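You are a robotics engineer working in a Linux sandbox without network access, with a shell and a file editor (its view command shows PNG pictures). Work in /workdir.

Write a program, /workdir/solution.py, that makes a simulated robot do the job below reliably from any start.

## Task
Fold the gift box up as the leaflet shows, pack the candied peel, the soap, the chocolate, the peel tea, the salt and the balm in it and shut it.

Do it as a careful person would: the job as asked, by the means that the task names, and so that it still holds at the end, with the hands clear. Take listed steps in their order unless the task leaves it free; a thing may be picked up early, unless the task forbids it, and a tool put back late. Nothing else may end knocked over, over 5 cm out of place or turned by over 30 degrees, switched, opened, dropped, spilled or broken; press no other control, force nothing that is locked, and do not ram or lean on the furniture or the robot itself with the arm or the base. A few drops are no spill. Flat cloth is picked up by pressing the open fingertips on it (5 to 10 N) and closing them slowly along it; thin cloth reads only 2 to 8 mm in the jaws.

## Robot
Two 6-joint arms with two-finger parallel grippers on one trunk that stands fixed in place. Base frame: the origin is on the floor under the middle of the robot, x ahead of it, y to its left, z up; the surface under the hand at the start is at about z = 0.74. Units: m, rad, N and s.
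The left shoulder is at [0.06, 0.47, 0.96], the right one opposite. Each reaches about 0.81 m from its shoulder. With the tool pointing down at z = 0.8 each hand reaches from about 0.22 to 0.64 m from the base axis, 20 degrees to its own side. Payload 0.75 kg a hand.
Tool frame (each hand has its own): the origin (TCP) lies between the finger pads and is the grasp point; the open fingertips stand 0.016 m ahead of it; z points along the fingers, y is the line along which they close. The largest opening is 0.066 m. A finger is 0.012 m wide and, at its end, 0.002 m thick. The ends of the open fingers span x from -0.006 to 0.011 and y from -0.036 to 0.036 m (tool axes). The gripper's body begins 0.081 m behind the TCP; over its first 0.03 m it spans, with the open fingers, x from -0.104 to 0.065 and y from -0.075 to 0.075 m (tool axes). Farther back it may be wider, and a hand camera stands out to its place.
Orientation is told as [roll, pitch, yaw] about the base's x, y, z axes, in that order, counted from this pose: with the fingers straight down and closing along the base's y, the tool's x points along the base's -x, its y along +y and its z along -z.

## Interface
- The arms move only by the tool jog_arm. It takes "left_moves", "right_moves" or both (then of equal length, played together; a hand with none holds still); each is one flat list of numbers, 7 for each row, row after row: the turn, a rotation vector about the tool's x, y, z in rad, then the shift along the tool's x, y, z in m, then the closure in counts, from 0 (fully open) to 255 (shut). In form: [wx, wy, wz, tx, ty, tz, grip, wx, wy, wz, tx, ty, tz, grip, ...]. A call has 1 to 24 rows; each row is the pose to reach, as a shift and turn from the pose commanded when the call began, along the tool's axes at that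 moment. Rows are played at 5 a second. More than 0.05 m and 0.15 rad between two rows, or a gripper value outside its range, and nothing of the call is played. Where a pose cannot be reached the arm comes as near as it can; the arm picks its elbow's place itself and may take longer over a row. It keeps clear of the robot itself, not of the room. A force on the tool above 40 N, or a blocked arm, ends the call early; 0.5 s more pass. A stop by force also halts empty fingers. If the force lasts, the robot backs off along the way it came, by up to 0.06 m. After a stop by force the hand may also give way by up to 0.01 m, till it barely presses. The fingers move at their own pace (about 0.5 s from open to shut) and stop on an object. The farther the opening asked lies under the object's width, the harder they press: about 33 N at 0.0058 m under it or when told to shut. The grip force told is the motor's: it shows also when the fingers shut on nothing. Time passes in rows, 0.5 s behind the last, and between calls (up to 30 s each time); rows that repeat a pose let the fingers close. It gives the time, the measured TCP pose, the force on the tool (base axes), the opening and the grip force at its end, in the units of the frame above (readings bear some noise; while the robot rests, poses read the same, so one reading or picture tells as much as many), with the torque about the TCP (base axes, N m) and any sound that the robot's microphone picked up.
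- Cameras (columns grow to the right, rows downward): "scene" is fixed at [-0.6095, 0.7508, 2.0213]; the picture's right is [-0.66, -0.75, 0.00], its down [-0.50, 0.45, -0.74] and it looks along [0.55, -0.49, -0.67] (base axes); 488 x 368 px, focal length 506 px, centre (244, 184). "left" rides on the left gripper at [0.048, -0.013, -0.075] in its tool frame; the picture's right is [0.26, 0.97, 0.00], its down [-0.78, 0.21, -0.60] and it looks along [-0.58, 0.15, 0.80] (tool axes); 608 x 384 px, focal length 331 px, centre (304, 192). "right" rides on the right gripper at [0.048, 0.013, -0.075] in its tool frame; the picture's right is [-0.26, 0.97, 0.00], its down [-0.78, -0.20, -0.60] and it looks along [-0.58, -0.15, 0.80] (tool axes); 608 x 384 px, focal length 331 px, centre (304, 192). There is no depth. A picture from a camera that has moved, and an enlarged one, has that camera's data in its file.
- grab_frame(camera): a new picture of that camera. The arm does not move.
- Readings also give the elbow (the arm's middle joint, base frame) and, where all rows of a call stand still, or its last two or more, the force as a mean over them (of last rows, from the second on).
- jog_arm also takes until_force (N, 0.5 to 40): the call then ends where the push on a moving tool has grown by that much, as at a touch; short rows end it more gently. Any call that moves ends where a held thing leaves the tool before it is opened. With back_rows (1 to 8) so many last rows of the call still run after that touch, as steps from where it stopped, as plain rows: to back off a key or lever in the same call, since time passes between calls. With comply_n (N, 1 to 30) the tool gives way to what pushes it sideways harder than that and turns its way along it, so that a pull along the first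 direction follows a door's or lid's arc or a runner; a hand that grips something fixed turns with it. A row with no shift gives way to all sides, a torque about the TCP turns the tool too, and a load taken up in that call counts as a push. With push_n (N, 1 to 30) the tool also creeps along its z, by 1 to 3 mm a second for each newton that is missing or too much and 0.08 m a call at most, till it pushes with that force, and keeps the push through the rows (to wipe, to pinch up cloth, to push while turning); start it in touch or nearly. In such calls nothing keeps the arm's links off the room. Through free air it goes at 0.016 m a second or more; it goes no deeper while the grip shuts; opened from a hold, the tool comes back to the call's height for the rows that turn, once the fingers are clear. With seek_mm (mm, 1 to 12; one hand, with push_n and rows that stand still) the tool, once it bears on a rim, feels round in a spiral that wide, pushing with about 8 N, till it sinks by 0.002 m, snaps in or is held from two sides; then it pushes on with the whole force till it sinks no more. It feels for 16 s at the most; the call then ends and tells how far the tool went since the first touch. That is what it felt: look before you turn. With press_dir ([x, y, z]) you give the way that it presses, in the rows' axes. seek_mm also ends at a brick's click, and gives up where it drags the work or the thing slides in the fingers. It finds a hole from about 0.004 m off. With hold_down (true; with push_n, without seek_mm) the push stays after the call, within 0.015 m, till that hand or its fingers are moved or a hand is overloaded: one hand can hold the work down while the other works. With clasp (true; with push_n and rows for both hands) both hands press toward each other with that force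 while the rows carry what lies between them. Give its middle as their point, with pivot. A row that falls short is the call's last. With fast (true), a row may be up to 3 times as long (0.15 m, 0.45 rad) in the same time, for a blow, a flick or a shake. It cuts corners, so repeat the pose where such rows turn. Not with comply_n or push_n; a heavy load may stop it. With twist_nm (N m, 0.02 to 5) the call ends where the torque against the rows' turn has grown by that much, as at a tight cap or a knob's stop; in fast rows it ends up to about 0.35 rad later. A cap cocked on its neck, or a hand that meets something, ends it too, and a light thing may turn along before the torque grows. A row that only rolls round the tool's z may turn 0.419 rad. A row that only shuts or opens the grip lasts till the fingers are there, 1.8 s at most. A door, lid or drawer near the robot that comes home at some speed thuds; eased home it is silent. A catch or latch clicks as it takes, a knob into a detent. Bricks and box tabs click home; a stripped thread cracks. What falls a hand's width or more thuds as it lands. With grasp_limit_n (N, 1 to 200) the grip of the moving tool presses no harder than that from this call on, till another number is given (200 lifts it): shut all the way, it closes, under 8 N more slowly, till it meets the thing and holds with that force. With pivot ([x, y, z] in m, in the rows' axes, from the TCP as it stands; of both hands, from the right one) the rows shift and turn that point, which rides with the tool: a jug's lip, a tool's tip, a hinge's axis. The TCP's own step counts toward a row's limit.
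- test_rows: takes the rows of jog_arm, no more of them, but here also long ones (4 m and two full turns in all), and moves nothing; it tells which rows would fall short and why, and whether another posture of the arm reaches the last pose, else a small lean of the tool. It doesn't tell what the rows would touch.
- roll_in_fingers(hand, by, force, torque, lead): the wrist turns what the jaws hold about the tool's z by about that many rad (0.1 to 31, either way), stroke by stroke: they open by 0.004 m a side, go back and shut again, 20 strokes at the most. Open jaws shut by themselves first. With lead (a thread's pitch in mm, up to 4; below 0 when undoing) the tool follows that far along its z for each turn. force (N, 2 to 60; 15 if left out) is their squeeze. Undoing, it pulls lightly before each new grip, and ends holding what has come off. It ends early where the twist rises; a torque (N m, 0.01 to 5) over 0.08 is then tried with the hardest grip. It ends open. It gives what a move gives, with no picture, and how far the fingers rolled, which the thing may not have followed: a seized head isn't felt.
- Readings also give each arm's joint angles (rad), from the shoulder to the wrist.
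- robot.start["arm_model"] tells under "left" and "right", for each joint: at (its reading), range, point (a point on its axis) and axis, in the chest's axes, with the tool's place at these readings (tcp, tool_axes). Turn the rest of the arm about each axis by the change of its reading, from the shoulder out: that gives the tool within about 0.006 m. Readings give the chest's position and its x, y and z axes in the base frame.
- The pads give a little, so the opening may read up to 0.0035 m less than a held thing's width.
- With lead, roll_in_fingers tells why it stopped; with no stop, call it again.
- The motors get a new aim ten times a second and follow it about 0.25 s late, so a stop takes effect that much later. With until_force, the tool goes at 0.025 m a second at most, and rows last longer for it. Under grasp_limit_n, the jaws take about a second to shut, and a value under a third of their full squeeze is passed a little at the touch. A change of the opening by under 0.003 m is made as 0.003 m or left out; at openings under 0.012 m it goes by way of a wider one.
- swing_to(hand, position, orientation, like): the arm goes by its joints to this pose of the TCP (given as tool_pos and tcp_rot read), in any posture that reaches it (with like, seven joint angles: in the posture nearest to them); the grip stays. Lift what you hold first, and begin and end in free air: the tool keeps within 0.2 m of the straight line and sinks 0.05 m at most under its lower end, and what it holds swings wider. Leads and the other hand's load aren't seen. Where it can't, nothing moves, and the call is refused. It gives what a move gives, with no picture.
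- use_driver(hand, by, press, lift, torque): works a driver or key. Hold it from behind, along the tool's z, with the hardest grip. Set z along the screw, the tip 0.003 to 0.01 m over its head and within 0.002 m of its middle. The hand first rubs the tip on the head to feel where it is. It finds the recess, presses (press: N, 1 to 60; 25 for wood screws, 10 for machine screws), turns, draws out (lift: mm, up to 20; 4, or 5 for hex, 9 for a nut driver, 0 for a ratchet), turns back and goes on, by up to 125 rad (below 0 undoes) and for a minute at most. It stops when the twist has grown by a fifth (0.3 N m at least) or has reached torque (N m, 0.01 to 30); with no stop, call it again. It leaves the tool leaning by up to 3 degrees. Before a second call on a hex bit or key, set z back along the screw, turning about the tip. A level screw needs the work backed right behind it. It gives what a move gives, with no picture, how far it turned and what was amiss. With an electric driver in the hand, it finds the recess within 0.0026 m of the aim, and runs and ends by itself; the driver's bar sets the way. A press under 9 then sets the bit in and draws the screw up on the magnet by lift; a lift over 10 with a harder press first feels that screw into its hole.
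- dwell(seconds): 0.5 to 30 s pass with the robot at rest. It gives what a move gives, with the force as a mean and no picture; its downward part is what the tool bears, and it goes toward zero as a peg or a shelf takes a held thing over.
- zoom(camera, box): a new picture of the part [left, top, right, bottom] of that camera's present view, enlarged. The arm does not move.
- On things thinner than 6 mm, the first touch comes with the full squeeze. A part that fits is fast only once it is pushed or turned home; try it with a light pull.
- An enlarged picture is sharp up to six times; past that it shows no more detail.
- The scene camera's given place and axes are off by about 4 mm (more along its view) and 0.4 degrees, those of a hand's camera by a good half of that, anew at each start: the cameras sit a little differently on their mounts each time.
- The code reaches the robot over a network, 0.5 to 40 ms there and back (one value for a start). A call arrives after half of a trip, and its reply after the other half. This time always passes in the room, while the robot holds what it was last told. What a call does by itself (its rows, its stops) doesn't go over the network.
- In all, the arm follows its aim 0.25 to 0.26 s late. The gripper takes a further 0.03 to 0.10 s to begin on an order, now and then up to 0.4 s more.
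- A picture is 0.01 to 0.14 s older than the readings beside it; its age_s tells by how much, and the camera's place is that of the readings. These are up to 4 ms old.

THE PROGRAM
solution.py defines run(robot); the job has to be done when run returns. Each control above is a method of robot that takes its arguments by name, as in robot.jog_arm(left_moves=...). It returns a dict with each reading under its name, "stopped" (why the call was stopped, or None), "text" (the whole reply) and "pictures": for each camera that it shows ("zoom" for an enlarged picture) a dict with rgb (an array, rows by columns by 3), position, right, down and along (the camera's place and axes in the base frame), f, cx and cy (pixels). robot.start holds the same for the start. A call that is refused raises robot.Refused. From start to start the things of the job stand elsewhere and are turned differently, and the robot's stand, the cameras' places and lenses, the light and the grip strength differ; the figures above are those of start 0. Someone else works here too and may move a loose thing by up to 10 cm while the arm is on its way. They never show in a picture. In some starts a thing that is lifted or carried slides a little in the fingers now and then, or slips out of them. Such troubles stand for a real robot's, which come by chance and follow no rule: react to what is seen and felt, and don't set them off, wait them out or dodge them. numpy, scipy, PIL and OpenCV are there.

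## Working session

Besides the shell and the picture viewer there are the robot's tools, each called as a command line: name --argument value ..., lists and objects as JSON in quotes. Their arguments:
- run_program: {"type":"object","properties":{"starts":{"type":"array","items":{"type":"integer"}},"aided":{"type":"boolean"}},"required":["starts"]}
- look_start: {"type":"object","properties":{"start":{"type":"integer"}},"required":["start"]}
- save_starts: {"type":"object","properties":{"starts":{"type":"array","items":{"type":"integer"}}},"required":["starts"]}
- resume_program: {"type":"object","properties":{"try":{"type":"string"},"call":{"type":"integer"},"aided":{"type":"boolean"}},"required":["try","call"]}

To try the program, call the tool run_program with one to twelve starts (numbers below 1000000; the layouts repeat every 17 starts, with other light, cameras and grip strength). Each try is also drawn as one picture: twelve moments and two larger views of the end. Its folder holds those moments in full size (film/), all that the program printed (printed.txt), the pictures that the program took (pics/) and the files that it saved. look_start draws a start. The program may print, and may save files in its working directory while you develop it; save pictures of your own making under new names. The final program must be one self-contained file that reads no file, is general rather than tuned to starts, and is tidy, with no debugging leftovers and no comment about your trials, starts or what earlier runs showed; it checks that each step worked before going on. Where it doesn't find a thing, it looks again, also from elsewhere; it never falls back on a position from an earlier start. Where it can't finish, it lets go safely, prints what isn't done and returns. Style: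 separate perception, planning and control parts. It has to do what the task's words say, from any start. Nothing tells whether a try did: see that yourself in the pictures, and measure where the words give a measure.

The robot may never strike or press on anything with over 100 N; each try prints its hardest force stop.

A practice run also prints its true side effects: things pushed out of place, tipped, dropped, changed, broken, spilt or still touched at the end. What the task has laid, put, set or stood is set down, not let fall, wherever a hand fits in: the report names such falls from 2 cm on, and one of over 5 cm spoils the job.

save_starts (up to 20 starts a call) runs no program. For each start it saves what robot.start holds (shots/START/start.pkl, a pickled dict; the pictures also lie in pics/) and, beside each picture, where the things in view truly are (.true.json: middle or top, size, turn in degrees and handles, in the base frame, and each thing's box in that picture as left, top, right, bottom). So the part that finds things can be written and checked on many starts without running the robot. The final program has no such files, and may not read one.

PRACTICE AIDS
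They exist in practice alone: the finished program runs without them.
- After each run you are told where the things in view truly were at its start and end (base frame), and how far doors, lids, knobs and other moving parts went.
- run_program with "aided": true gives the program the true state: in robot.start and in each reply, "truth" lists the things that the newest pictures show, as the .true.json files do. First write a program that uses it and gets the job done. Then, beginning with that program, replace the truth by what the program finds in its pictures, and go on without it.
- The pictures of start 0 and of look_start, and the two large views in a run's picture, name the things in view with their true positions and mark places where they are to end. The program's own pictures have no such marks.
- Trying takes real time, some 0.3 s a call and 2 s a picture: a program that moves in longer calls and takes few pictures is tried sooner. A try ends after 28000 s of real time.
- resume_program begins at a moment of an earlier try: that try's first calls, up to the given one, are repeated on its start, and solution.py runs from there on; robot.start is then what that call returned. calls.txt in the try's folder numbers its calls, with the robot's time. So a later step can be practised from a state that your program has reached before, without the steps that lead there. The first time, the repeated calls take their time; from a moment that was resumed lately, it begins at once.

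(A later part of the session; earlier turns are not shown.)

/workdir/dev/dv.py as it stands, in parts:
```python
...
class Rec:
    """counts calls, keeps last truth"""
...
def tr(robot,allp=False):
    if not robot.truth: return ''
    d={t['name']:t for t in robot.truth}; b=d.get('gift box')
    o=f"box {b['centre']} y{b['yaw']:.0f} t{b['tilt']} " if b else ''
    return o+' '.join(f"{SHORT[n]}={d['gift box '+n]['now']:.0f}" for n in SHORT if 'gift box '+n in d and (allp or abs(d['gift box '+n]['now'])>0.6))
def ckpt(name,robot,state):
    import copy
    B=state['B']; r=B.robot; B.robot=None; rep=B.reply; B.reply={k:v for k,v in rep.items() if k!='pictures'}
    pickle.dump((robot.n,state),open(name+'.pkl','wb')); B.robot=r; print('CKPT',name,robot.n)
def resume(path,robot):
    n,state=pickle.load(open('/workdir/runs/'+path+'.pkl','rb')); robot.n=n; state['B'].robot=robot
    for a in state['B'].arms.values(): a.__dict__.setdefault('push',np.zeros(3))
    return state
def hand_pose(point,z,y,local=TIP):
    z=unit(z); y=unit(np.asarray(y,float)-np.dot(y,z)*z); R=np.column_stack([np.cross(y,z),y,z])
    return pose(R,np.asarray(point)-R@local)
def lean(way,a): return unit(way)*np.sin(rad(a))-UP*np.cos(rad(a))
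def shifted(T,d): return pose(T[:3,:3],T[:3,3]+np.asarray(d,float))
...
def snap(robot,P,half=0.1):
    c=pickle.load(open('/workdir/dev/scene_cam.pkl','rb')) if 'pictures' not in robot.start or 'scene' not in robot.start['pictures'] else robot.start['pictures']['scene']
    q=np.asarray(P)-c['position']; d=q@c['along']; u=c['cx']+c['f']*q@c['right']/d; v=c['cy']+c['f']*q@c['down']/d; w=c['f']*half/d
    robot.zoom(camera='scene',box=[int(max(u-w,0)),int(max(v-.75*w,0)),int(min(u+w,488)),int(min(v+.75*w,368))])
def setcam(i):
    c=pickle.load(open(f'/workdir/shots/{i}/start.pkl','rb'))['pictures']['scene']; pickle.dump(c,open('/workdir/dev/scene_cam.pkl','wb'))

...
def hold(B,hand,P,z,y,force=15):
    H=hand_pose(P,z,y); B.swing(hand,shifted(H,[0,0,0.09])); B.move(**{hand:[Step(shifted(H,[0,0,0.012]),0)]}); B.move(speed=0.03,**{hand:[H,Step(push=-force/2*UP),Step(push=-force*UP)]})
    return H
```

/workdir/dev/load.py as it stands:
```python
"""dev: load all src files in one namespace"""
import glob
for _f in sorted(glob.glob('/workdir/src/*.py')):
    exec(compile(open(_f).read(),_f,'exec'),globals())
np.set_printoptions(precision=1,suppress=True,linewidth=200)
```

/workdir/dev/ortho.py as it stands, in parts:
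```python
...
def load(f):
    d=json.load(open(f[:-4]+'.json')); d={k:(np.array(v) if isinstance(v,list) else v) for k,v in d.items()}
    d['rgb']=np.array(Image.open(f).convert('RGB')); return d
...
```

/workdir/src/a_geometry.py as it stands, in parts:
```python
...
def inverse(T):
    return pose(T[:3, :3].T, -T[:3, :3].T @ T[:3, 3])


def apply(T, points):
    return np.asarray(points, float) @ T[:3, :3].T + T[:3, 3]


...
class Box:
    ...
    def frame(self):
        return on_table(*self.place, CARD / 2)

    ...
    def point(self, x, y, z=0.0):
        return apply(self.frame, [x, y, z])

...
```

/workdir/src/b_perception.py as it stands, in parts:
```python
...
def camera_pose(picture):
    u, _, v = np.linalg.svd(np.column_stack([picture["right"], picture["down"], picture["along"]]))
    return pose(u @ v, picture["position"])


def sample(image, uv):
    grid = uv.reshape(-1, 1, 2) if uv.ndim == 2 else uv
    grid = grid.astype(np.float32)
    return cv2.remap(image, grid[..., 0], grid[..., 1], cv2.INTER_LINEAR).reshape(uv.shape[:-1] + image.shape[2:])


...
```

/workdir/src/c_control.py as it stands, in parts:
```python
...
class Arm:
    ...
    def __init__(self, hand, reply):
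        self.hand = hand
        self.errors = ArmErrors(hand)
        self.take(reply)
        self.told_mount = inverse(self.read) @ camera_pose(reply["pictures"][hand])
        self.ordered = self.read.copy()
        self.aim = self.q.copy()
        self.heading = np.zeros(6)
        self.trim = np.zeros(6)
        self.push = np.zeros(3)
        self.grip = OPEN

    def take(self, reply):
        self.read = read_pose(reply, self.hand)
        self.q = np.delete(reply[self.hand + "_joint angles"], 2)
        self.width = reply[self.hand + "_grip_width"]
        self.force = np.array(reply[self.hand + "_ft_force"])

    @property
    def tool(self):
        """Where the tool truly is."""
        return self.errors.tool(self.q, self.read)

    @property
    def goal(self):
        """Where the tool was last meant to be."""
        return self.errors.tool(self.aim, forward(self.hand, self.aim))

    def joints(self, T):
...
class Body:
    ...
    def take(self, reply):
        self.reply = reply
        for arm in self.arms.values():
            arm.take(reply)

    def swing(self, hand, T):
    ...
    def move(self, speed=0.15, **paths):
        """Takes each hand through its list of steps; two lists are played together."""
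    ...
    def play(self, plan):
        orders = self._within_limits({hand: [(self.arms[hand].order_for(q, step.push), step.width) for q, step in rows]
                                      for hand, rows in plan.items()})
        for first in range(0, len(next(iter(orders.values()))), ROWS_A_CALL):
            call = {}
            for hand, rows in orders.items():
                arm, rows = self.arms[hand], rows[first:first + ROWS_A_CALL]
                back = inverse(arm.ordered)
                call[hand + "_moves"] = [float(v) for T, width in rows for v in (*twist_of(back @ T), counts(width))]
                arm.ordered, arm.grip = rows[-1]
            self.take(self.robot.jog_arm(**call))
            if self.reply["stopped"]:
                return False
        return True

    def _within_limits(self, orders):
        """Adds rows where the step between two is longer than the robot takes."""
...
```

View /workdir/m.png

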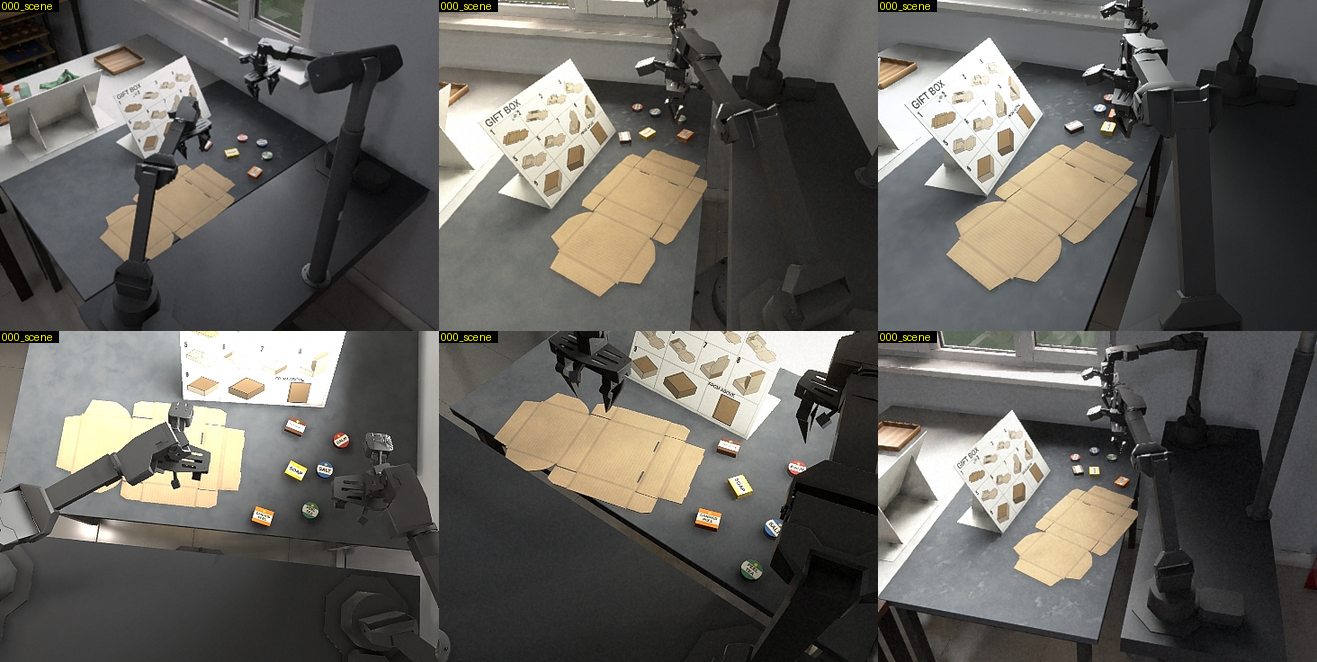

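```bash
cd /workdir
python3 - <<'EOF'
import re
s=open('src/c_control.py').read()
s=s.replace('''            if self.reply["stopped"]:
                return False
''','''            if self.reply["stopped"]:
                for hand in orders:
                    self.arms[hand].restart()
                return False
''')
s=s.replace('''    @property
    def tool(self):
        """Where the tool truly is."""''','''    def restart(self):
        """Takes the measured pose as the ordered one, as the robot does after a stop."""
        self.ordered = self.read.copy()
        self.aim = self.q.copy()
        self.heading = np.zeros(6)
        self.trim = np.zeros(6)
        self.push = np.zeros(3)

    @property
    def tool(self):
        """Where the tool truly is."""''')
s=s.replace('''        self.ordered = self.read.copy()
        self.aim = self.q.copy()
        self.heading = np.zeros(6)
        self.trim = np.zeros(6)
        self.push = np.zeros(3)
        self.grip = OPEN
''','''        self.grip = OPEN
        self.restart()
''')
open('src/c_control.py','w').write(s)
EOF
cat > solution.py <<'EOF'
import sys; sys.path.insert(0,'/workdir/dev')
from dv import *
def run(robot):
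    robot=Rec(robot); S=resume('014_start11/b',robot); B,box=S['B'],S['box']
    L,R=B.arms['left'],B.arms['right']
    B.take(robot.dwell(seconds=0.5))
    box=Box(box.place+[-0.002,-0.005,rad(-1)])
    B.swing('left',shifted(L.tool,[0,0.03,0.1]))
    hold(B,'right',box.point(-0.0,-0.06,0.0013),lean([0.3,1,0],35),[1,0,0])
    def at(x,h,a=0):
        z=lean(box.way(-1,0),a)+box.way(0,-0.3)
        return hand_pose(box.point(x,0.02,h),z,box.way(1,0),TIP+[0,-OPEN/2,0])
    def st(tag):
        P=apply(inverse(box.frame),apply(L.tool,TIP+[0,-L.width/2,0]))*1000
        print(tag,P,L.force@box.frame[:3,:3],tr(robot))
    B.swing('left',at(-0.16,0.08)); B.move(left=[at(-0.16,0.015)]); B.move(speed=0.03,left=[at(-0.158,0.003),at(-0.148,0.003)]); st('at')
    for x,h in ((-0.14,0.012),(-0.132,0.02),(-0.122,0.028),(-0.11,0.034)):
        B.move(speed=0.03,left=[at(x,h)]); st((x,h))
    def off():
        B.move(speed=0.05,left=[at(-0.135,0.04)]); st('   off')
    off()
    for x in (-0.1,-0.09,-0.08,-0.07,-0.06):
        B.move(speed=0.04,left=[at(x,0.038)]); st(x); 
        if x==-0.07: snap(robot,box.point(-0.1,0.0,0.02),0.13)
        off()
    snap(robot,box.point(-0.1,0.0,0.02),0.13)
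    ckpt('b',robot,S)
EOF
```

```text
(no output)
```

resume_program --try "014_start11" --call 53 --aided true

```text
start 11: the program ran to its end; ended at 116 s after 25 calls; force stops 1, the hardest at 41 N; side effects: gift box is still touched; picture: runs/015_start11/film.png
truly, at the start (base frame, m): gift box middle [0.399, 0.06, 0.741], turned 14.0 degrees; candied peel middle [0.353, -0.23, 0.749], turned -71.0 degrees; gift box inside top [0.398, 0.061, 0.743], turned 14.0 degrees; soap middle [0.479, -0.242, 0.749], turned -123.0 degrees; chocolate middle [0.572, -0.156, 0.748], turned -77.0 degrees; peel tea middle [0.299, -0.372, 0.749], turned -97.0 degrees; salt middle [0.419, -0.365, 0.749], turned -114.0 degrees; balm middle [0.607, -0.331, 0.748], turned -76.0 degrees; gift box left side middle [0.278, 0.029, 0.741], turned to 0.0 degrees (shut 90.0, open 0.0); gift box left front ear middle [0.305, -0.075, 0.741], turned to -0.0 degrees (shut 90.0, open 0.0); gift box left back ear middle [0.252, 0.133, 0.741], turned to 0.0 degrees (shut 90.0, open 0.0); gift box front wall middle [0.426, -0.046, 0.741], turned to -0.0 degrees (shut 90.0, open 0.0); gift box wall top middle [0.433, -0.076, 0.741], turned to -0.0 degrees (shut 90.0, open 0.0); gift box back wall middle [0.372, 0.166, 0.741], turned to -0.0 degrees (shut 90.0, open 0.0); gift box inner wall middle [0.441, -0.106, 0.741], turned to -0.0 degrees (shut 90.0, open 0.0); gift box left lid wing middle [0.236, 0.242, 0.741], turned to 0.0 degrees (shut 90.0, open 0.0)
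truly, at the end (base frame, m): gift box middle [0.398, 0.056, 0.741], turned 13.0 degrees; candied peel middle [0.353, -0.23, 0.749], turned -71.0 degrees; gift box inside top [0.397, 0.058, 0.743], turned 13.0 degrees; chocolate middle [0.572, -0.156, 0.748], turned -77.0 degrees; salt middle [0.419, -0.365, 0.749], turned -114.0 degrees; balm middle [0.607, -0.331, 0.748], turned -76.0 degrees; gift box front wall middle [0.422, -0.05, 0.742], turned to 0.1 degrees (shut 90.0, open 0.0); gift box left side middle [0.278, 0.029, 0.751], turned to 20.7 degrees (shut 90.0, open 0.0); gift box wall top middle [0.429, -0.081, 0.742], turned to -0.0 degrees (shut 90.0, open 0.0); gift box left back ear middle [0.255, 0.134, 0.751], turned to 0.0 degrees (shut 90.0, open 0.0); gift box inner wall middle [0.436, -0.11, 0.742], turned to -0.0 degrees (shut 90.0, open 0.0); gift box left front ear middle [0.303, -0.076, 0.751], turned to 0.0 degrees (shut 90.0, open 0.0); gift box right front ear middle [0.543, -0.021, 0.742], turned to 0.0 degrees (shut 90.0, open 0.0); gift box back wall middle [0.373, 0.163, 0.741], turned to -0.0 degrees (shut 90.0, open 0.0); gift box right side middle [0.519, 0.084, 0.742], turned to 0.0 degrees (shut 90.0, open 0.0); gift box left lid wing middle [0.239, 0.242, 0.742], turned to 0.0 degrees (shut 90.0, open 0.0)
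truly, parts that move: gift box left side turns from 90 (shut) to 0 (open) degrees: 0 at the start, 0 to 47.7 on the way, 20.7 at the end; gift box left front ear turns from 90 (shut) to 0 (open) degrees: -0 at the start, -0 to -0 on the way, 0 at the end; gift box left back ear turns from 90 (shut) to 0 (open) degrees: 0 at the start, 0 to 0 on the way, 0 at the end; gift box front wall turns from 90 (shut) to 0 (open) degrees: -0 at the start, -0 to 0.1 on the way, 0.1 at the end; gift box wall top turns from 90 (shut) to 0 (open) degrees: -0 at the start, -0 to -0 on the way, -0 at the end; gift box back wall turns from 90 (shut) to 0 (open) degrees: -0 at the start, -0 to 0.1 on the way, -0 at the end; gift box inner wall turns from 90 (shut) to 0 (open) degrees: -0 at the start, -0 to -0 on the way, -0 at the end; gift box left lid wing turns from 90 (shut) to 0 (open) degrees: 0 at the start, 0 to 0 on the way, 0 at the end
at [-148.8   19.6    3. ] [-3.6  7.6  3.4] box [0.397, 0.056, 0.741] y13 t0 LS=14
(-0.14, 0.012) [-146.9   19.9   10. ] [-3.2  1.3 -5.9] box [0.397, 0.056, 0.741] y13 t0 LS=21
(-0.132, 0.02) [-143.9   20.    16.3] [-4.3  1.2 -6. ] box [0.397, 0.056, 0.741] y13 t0 LS=29
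(-0.122, 0.028) [-139.    20.    23.9] [-6.2  2.  -6.1] box [0.398, 0.056, 0.741] y13 t0 LS=38
(-0.11, 0.034) [-132.8   20.    31. ] [-8.2  4.1 -2.5] box [0.398, 0.056, 0.741] y13 t0 LS=48
   off [-135.3   21.2   39.3] [ 2.9 -8.9 -4.2] box [0.398, 0.056, 0.741] y13 t0 LS=21
-0.1 [-101.1   20.2   38. ] [-4.6  7.6  1.4] box [0.398, 0.056, 0.741] y13 t0 LS=21
   off [-134.5   20.9   39.1] [ 4.  -9.2 -4.9] box [0.398, 0.056, 0.741] y13 t0 LS=21
-0.09 [-90.2  20.2  37.6] [-4.2  8.3  1.7] box [0.398, 0.056, 0.741] y13 t0 LS=21
   off [-135.2   21.2   37.9] [ 2.2 -8.8 -2.6] box [0.398, 0.056, 0.741] y13 t0 LS=21
-0.08 [-80.2  20.   37.7] [-4.1  8.   1.9] box [0.398, 0.056, 0.741] y13 t0 LS=21
   off [-134.    21.2   38.2] [ 4.  -9.2 -4.4] box [0.398, 0.056, 0.741] y13 t0 LS=21
-0.07 [-70.7  20.4  38. ] [-5.6  7.7  1.6] box [0.398, 0.056, 0.741] y13 t0 LS=21
   off [-133.8   20.8   37.7] [ 2.9 -8.8 -3.3] box [0.398, 0.056, 0.741] y13 t0 LS=21
-0.06 [-59.9  20.5  37.7] [-4.3  8.6  1.3] box [0.398, 0.056, 0.741] y13 t0 LS=21
   off [-134.7   21.1   38.2] [ 3.7 -8.6 -2.8] box [0.398, 0.056, 0.741] y13 t0 LS=21
CKPT b 78
```

```bash
cd /workdir && cat > solution.py <<'EOF'
import sys; sys.path.insert(0,'/workdir/dev')
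from dv import *
def run(robot):
    robot=Rec(robot); S=resume('015_start11/b',robot); B,box=S['B'],S['box']
    L,R=B.arms['left'],B.arms['right']
    box=Box(box.place+[-0.001,-0.004,rad(-1)])
    def at(x,h,a=0):
        z=lean(box.way(-1,0),a)+box.way(0,-0.3)
        return hand_pose(box.point(x,0.02,h),z,box.way(1,0),TIP+[0,-OPEN/2,0])
    def st(tag):
        P=apply(inverse(box.frame),apply(L.tool,TIP+[0,-L.width/2,0]))*1000
        t={t['name']:t for t in robot.truth}
        print(tag,P,L.force@box.frame[:3,:3],t['gift box left side']['now'],t['gift box']['tilt'])
    def arc(a,lead=0.0):
        c,s=np.cos(rad(a)),np.sin(rad(a))
        if a<90: return at(-0.0965-0.0547*c-0.0013*s+lead,0.0547*s-0.014)
        return at(-0.0965-0.042*c-0.0013*s+lead,0.042*s-0.0013*c)
    B.move(left=[at(-0.16,0.04),at(-0.158,0.005)]); B.move(speed=0.03,left=[arc(20)]); st('at')
    now=20
    for top in (60,75,90,105,120,135,145):
        B.move(speed=0.04,left=[arc(a,0.014) for a in np.arange(now+10,top,10)]+[arc(top,0.014)]); st(top)
        if top==135: snap(robot,box.point(-0.1,0.0,0.02),0.13)
        now=0.73*(top-19)-18
        B.move(speed=0.06,left=[arc(a,0) for a in np.arange(top-15,now,-15)]+[arc(now,-0.003)]); st('   off')
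    robot.dwell(seconds=20); st('later')
    snap(robot,box.point(-0.1,0.0,0.02),0.13)
    ckpt('b',robot,S)
EOF
```

```text
(no output)
```

resume_program --try "015_start11" --call 78 --aided true

```text
start 11: the program ran to its end; ended at 177 s after 19 calls; force stops 0; side effects: gift box is still touched; picture: runs/016_start11/film.png
truly, at the start (base frame, m): gift box middle [0.399, 0.06, 0.741], turned 14.0 degrees; candied peel middle [0.353, -0.23, 0.749], turned -71.0 degrees; gift box inside top [0.398, 0.061, 0.743], turned 14.0 degrees; soap middle [0.479, -0.242, 0.749], turned -123.0 degrees; chocolate middle [0.572, -0.156, 0.748], turned -77.0 degrees; peel tea middle [0.299, -0.372, 0.749], turned -97.0 degrees; salt middle [0.419, -0.365, 0.749], turned -114.0 degrees; balm middle [0.607, -0.331, 0.748], turned -76.0 degrees; gift box left side middle [0.278, 0.029, 0.741], turned to 0.0 degrees (shut 90.0, open 0.0); gift box left front ear middle [0.305, -0.075, 0.741], turned to -0.0 degrees (shut 90.0, open 0.0); gift box left back ear middle [0.252, 0.133, 0.741], turned to 0.0 degrees (shut 90.0, open 0.0); gift box front wall middle [0.426, -0.046, 0.741], turned to -0.0 degrees (shut 90.0, open 0.0); gift box wall top middle [0.433, -0.076, 0.741], turned to -0.0 degrees (shut 90.0, open 0.0); gift box back wall middle [0.372, 0.166, 0.741], turned to -0.0 degrees (shut 90.0, open 0.0); gift box inner wall middle [0.441, -0.106, 0.741], turned to -0.0 degrees (shut 90.0, open 0.0); gift box left lid wing middle [0.236, 0.242, 0.741], turned to 0.0 degrees (shut 90.0, open 0.0)
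truly, at the end (base frame, m): gift box middle [0.398, 0.057, 0.741], turned 13.0 degrees; candied peel middle [0.353, -0.23, 0.749], turned -71.0 degrees; gift box inside top [0.398, 0.058, 0.743], turned 13.0 degrees; chocolate middle [0.572, -0.156, 0.748], turned -77.0 degrees; salt middle [0.419, -0.365, 0.749], turned -114.0 degrees; balm middle [0.607, -0.331, 0.748], turned -76.0 degrees; gift box left side middle [0.296, 0.034, 0.768], turned to 72.5 degrees (shut 90.0, open 0.0); gift box front wall middle [0.422, -0.05, 0.742], turned to 0.0 degrees (shut 90.0, open 0.0); gift box wall top middle [0.429, -0.08, 0.742], turned to -0.0 degrees (shut 90.0, open 0.0); gift box left back ear middle [0.272, 0.139, 0.768], turned to -0.6 degrees (shut 90.0, open 0.0); gift box inner wall middle [0.436, -0.11, 0.742], turned to -0.0 degrees (shut 90.0, open 0.0); gift box left front ear middle [0.319, -0.071, 0.768], turned to -0.6 degrees (shut 90.0, open 0.0); gift box back wall middle [0.375, 0.163, 0.741], turned to -0.0 degrees (shut 90.0, open 0.0); gift box right front ear middle [0.543, -0.021, 0.742], turned to 0.0 degrees (shut 90.0, open 0.0); gift box right side middle [0.52, 0.084, 0.742], turned to 0.0 degrees (shut 90.0, open 0.0); gift box left lid wing middle [0.241, 0.243, 0.742], turned to 0.0 degrees (shut 90.0, open 0.0)
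truly, parts that move: gift box left side turns from 90 (shut) to 0 (open) degrees: 0 at the start, 0 to 139.5 on the way, 72.5 at the end; gift box left front ear turns from 90 (shut) to 0 (open) degrees: -0 at the start, -7.7 to -0 on the way, -0.6 at the end; gift box left back ear turns from 90 (shut) to 0 (open) degrees: 0 at the start, -7.6 to 0 on the way, -0.6 at the end; gift box front wall turns from 90 (shut) to 0 (open) degrees: -0 at the start, -0 to 0.1 on the way, 0 at the end; gift box wall top turns from 90 (shut) to 0 (open) degrees: -0 at the start, -0 to -0 on the way, -0 at the end; gift box back wall turns from 90 (shut) to 0 (open) degrees: -0 at the start, -0 to -0 on the way, -0 at the end; gift box inner wall turns from 90 (shut) to 0 (open) degrees: -0 at the start, -0 to -0 on the way, -0 at the end; gift box left lid wing turns from 90 (shut) to 0 (open) degrees: 0 at the start, 0 to 0 on the way, 0 at the end
at [-148.    19.     5.3] [-3.4  7.7  2.9] 20.7 0
60 [-128.8   19.1   31.6] [-8.3  2.3 -3.9] 54.5 0
   off [-149.3   18.6    0.2] [ 0.6  2.2 12.8] 23.0 0
75 [-108.1   19.2   36.1] [-4.8  1.8 -5.2] 77.2 0
   off [-149.9   20.6    7.6] [ 1.6 -1.6  2.1] 36.4 0
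90 [-96.   20.2  38.1] [-7.4 10.6  1.6] 91.3 0
   off [-145.8   20.8   15.4] [ 1.  -1.7  2.5] 44.1 0
105 [-86.8  18.3  37.6] [-8.4  8.7  2.8] 104.2 0
   off [-138.5   20.1   24.3] [ 1.3 -2.9  1.3] 51.2 0
120 [-76.7  19.2  33.9] [-9.2 10.8  2.8] 119.7 0
   off [-130.8   21.5   29.1] [ 3.9 -7.3 -2.6] 59.6 0
135 [-66.7  17.7  30. ] [-8.8  8.6  4. ] 134.5 0
   off [-122.8   20.1   34.8] [ 3.5 -8.6 -4.2] 67.5 0
145 [-63.8  18.1  26.7] [-10.3  13.7  10.8] 139.5 0
   off [-116.5   20.8   36. ] [ 3.4 -8.3 -4.4] 72.6 0
later [-116.5   20.8   36. ] [ 3.4 -8.3 -4.4] 72.5 0
CKPT b 97
```

```bash
cd /workdir
cat > solution.py <<'EOF'
import sys; sys.path.insert(0,'/workdir/dev')
from dv import *
def run(robot):
    robot=Rec(robot); S=resume('015_start11/b',robot); B,box=S['B'],S['box']
    L,R=B.arms['left'],B.arms['right']
    box=Box(box.place+[-0.001,-0.004,rad(-1)])
    def at(x,h,a=0):
        z=lean(box.way(-1,0),a)+box.way(0,-0.3)
        return hand_pose(box.point(x,0.02,h),z,box.way(1,0),TIP+[0,-OPEN/2,0])
    def st(tag):
        P=apply(inverse(box.frame),apply(L.tool,TIP+[0,-L.width/2,0]))*1000
        t={t['name']:t for t in robot.truth}
        print(tag,P,L.force@box.frame[:3,:3],t['gift box left side']['now'],t['gift box']['tilt'])
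    def arc(a,lead=0.0):
        c,s=np.cos(rad(a)),np.sin(rad(a))
        if a<90: return at(-0.0965-0.0547*c-0.0013*s+lead,0.0547*s-0.014)
        return at(-0.0965-0.042*c-0.0013*s+lead,0.042*s-0.0013*c)
    B.move(left=[at(-0.16,0.04),at(-0.158,0.005)]); B.move(speed=0.03,left=[arc(20)]); st('at')
    now=20
    for top,wait in ((105,0),(105,0),(105,0),(105,3),(105,10),(105,30),(105,30),(130,0),(130,30)):
        B.move(speed=0.06,left=[arc(a,0.014) for a in np.arange(now+10,top,10)]+[arc(top,0.014)]); 
        if wait: B.take(robot.dwell(seconds=wait))
        st((top,wait))
        now=40
        B.move(speed=0.06,left=[arc(a,0) for a in np.arange(top-15,now,-15)]+[arc(now,-0.003)]); st('   off')
    robot.dwell(seconds=30); st('later')
EOF
```

```text
(no output)
```

resume_program --try "015_start11" --call 78 --aided true

```text
start 11: the program ran to its end; ended at 300 s after 26 calls; force stops 0; side effects: gift box is still touched; picture: runs/017_start11/film.png
truly, at the start (base frame, m): gift box middle [0.399, 0.06, 0.741], turned 14.0 degrees; candied peel middle [0.353, -0.23, 0.749], turned -71.0 degrees; gift box inside top [0.398, 0.061, 0.743], turned 14.0 degrees; soap middle [0.479, -0.242, 0.749], turned -123.0 degrees; chocolate middle [0.572, -0.156, 0.748], turned -77.0 degrees; peel tea middle [0.299, -0.372, 0.749], turned -97.0 degrees; salt middle [0.419, -0.365, 0.749], turned -114.0 degrees; balm middle [0.607, -0.331, 0.748], turned -76.0 degrees; gift box left side middle [0.278, 0.029, 0.741], turned to 0.0 degrees (shut 90.0, open 0.0); gift box left front ear middle [0.305, -0.075, 0.741], turned to -0.0 degrees (shut 90.0, open 0.0); gift box left back ear middle [0.252, 0.133, 0.741], turned to 0.0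 degrees (shut 90.0, open 0.0); gift box front wall middle [0.426, -0.046, 0.741], turned to -0.0 degrees (shut 90.0, open 0.0); gift box wall top middle [0.433, -0.076, 0.741], turned to -0.0 degrees (shut 90.0, open 0.0); gift box back wall middle [0.372, 0.166, 0.741], turned to -0.0 degrees (shut 90.0, open 0.0); gift box inner wall middle [0.441, -0.106, 0.741], turned to -0.0 degrees (shut 90.0, open 0.0); gift box left lid wing middle [0.236, 0.242, 0.741], turned to 0.0 degrees (shut 90.0, open 0.0)
truly, at the end (base frame, m): gift box middle [0.399, 0.056, 0.741], turned 12.0 degrees; candied peel middle [0.353, -0.23, 0.749], turned -71.0 degrees; gift box inside top [0.399, 0.058, 0.743], turned 12.0 degrees; soap middle [0.479, -0.242, 0.749], turned -123.0 degrees; chocolate middle [0.572, -0.156, 0.748], turned -77.0 degrees; peel tea middle [0.299, -0.372, 0.749], turned -97.0 degrees; salt middle [0.419, -0.365, 0.749], turned -114.0 degrees; balm middle [0.607, -0.331, 0.748], turned -76.0 degrees; gift box left side middle [0.3, 0.034, 0.769], turned to 78.7 degrees (shut 90.0, open 0.0); gift box front wall middle [0.423, -0.05, 0.742], turned to 0.1 degrees (shut 90.0, open 0.0); gift box wall top middle [0.429, -0.081, 0.742], turned to -0.0 degrees (shut 90.0, open 0.0); gift box left back ear middle [0.276, 0.139, 0.768], turned to 0.0 degrees (shut 90.0, open 0.0); gift box inner wall middle [0.436, -0.11, 0.742], turned to -0.0 degrees (shut 90.0, open 0.0); gift box left front ear middle [0.323, -0.071, 0.768], turned to 0.0 degrees (shut 90.0, open 0.0); gift box right front ear middle [0.543, -0.022, 0.742], turned to 0.0 degrees (shut 90.0, open 0.0); gift box back wall middle [0.376, 0.163, 0.741], turned to -0.0 degrees (shut 90.0, open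 0.0)
truly, parts that move: gift box left side turns from 90 (shut) to 0 (open) degrees: 0 at the start, 0 to 132.4 on the way, 78.7 at the end; gift box left front ear turns from 90 (shut) to 0 (open) degrees: -0 at the start, -0 to -0 on the way, 0 at the end; gift box left back ear turns from 90 (shut) to 0 (open) degrees: 0 at the start, 0 to 0 on the way, 0 at the end; gift box front wall turns from 90 (shut) to 0 (open) degrees: -0 at the start, -0 to 0.1 on the way, 0.1 at the end; gift box wall top turns from 90 (shut) to 0 (open) degrees: -0 at the start, -0 to -0 on the way, -0 at the end; gift box back wall turns from 90 (shut) to 0 (open) degrees: -0 at the start, -0 to -0 on the way, -0 at the end; gift box inner wall turns from 90 (shut) to 0 (open) degrees: -0 at the start, -0 to -0 on the way, -0 at the end; gift box left lid wing turns from 90 (shut) to 0 (open) degrees: 0 at the start, 0 to 0 on the way, 0 at the end
at [-148.    19.     5.3] [-3.4  7.7  2.9] 20.7 0
(105, 0) [-85.1  17.6  40.3] [-9.6  7.8  2.7] 106.2 0
   off [-142.3   19.3   20.2] [ 0.8 -2.1  2.9] 52.2 0
(105, 0) [-84.6  20.8  37.6] [-7.7  9.5  2.2] 107.8 0
   off [-141.7   20.6   21.1] [ 1.5 -1.9  3.5] 55.4 0
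(105, 0) [-83.5  19.8  38.8] [-8.1  9.3  2. ] 108.9 0
   off [-143.    21.1   20. ] [ 1.7 -1.6  2.7] 57.6 0
(105, 3) [-84.3  18.8  38. ] [-8.2 10.1  1.9] 107.9 0
   off [-141.4   20.6   20.8] [ 0.8 -2.3  1.9] 61.4 0
(105, 10) [-84.6  19.8  38.4] [-7.1  9.   1. ] 107.0 0
   off [-142.1   20.7   20.6] [ 0.2 -2.   3.3] 61.7 0
(105, 30) [-83.1  20.4  37.7] [-8.6 10.5  2.2] 108.9 0
   off [-142.7   20.6   20.4] [ 2.4 -1.4  2.7] 63.6 0
(105, 30) [-83.9  19.9  38.7] [-7.5  8.3  1. ] 106.8 0
   off [-142.2   20.    20.5] [ 0.7 -1.7  3.8] 63.6 0
(130, 0) [-69.4  17.8  32.5] [-8.5  8.4  2.6] 128.9 0
   off [-142.4   19.7   21. ] [ 0.9 -1.8  3.4] 67.9 0
(130, 30) [-66.4  18.7  31.6] [-7.2  8.3  2.8] 132.4 0
   off [-141.3   20.5   21.2] [ 1.3 -1.8  3.2] 78.7 0
later [-141.3   20.5   21.2] [ 1.3 -1.8  3.2] 78.7 0
```

```bash
cd /workdir
cat > dev/an_top.py <<'EOF'
import sys; sys.path.insert(0,'/workdir/dev')
from load import *
import pickle,json
from PIL import Image
tiles=[]
for i in range(17):
    s=pickle.load(open(f'/workdir/shots/{i}/start.pkl','rb')); p=s['pictures']['scene']
    C=camera_pose(p); z=float(sys.argv[1]); cell=0.003
    g=np.stack(np.mgrid[0.85:0.0:-cell,0.6:-0.6:-cell],-1); P=np.concatenate([g,np.full(g.shape[:2]+(1,),z)],-1)
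    Q=apply(inverse(C),P); uv=vec(p['cx'],p['cy'])+p['f']*Q[...,:2]/Q[...,2:]
    im=sample(p['rgb'],uv); im=(255*(im/255.)**0.6).astype(np.uint8)
    for x in (0.1,0.2,0.3,0.6,0.7): im[int((0.85-x)/cell),::4]=(255,0,0)
    im[::4,200]=(255,0,0)
    cv2.putText(im,str(i),(3,15),0,0.5,(255,255,0)); tiles.append(im)
    T=json.load(open(f'/workdir/shots/{i}/pics/000_scene.true.json'))['things']
    print(i,[(t['name'],t['centre'],t.get('yaw')) for t in T if t['name'] in('gift box',) or 'leaf' in t['name']])
while len(tiles)%4: tiles.append(tiles[0]*0)
Image.fromarray(np.vstack([np.hstack(tiles[k:k+4]) for k in range(0,len(tiles),4)])).save('/workdir/m.png')
EOF
python3 dev/an_top.py 0.74
```

```text
0 [('gift box', [0.389, 0.055, 0.741], 5.0)]
1 [('gift box', [0.421, 0.021, 0.741], 11.0)]
2 [('gift box', [0.44, 0.025, 0.741], -17.0)]
3 [('gift box', [0.419, 0.076, 0.741], -19.0)]
4 [('gift box', [0.423, 0.055, 0.741], 22.0)]
5 [('gift box', [0.437, 0.055, 0.741], -17.0)]
6 [('gift box', [0.462, 0.044, 0.741], 3.0)]
7 [('gift box', [0.458, 0.067, 0.741], 0.0)]
8 [('gift box', [0.42, 0.064, 0.741], 25.0)]
9 [('gift box', [0.442, 0.071, 0.741], 15.0)]
10 [('gift box', [0.428, 0.044, 0.741], -16.0)]
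11 [('gift box', [0.399, 0.06, 0.741], 14.0)]
12 [('gift box', [0.421, 0.048, 0.741], 34.0)]
13 [('gift box', [0.395, 0.057, 0.741], -19.0)]
14 [('gift box', [0.449, 0.036, 0.741], 6.0)]
15 [('gift box', [0.409, 0.053, 0.741], -34.0)]
16 [('gift box', [0.45, 0.056, 0.741], -10.0)]
```

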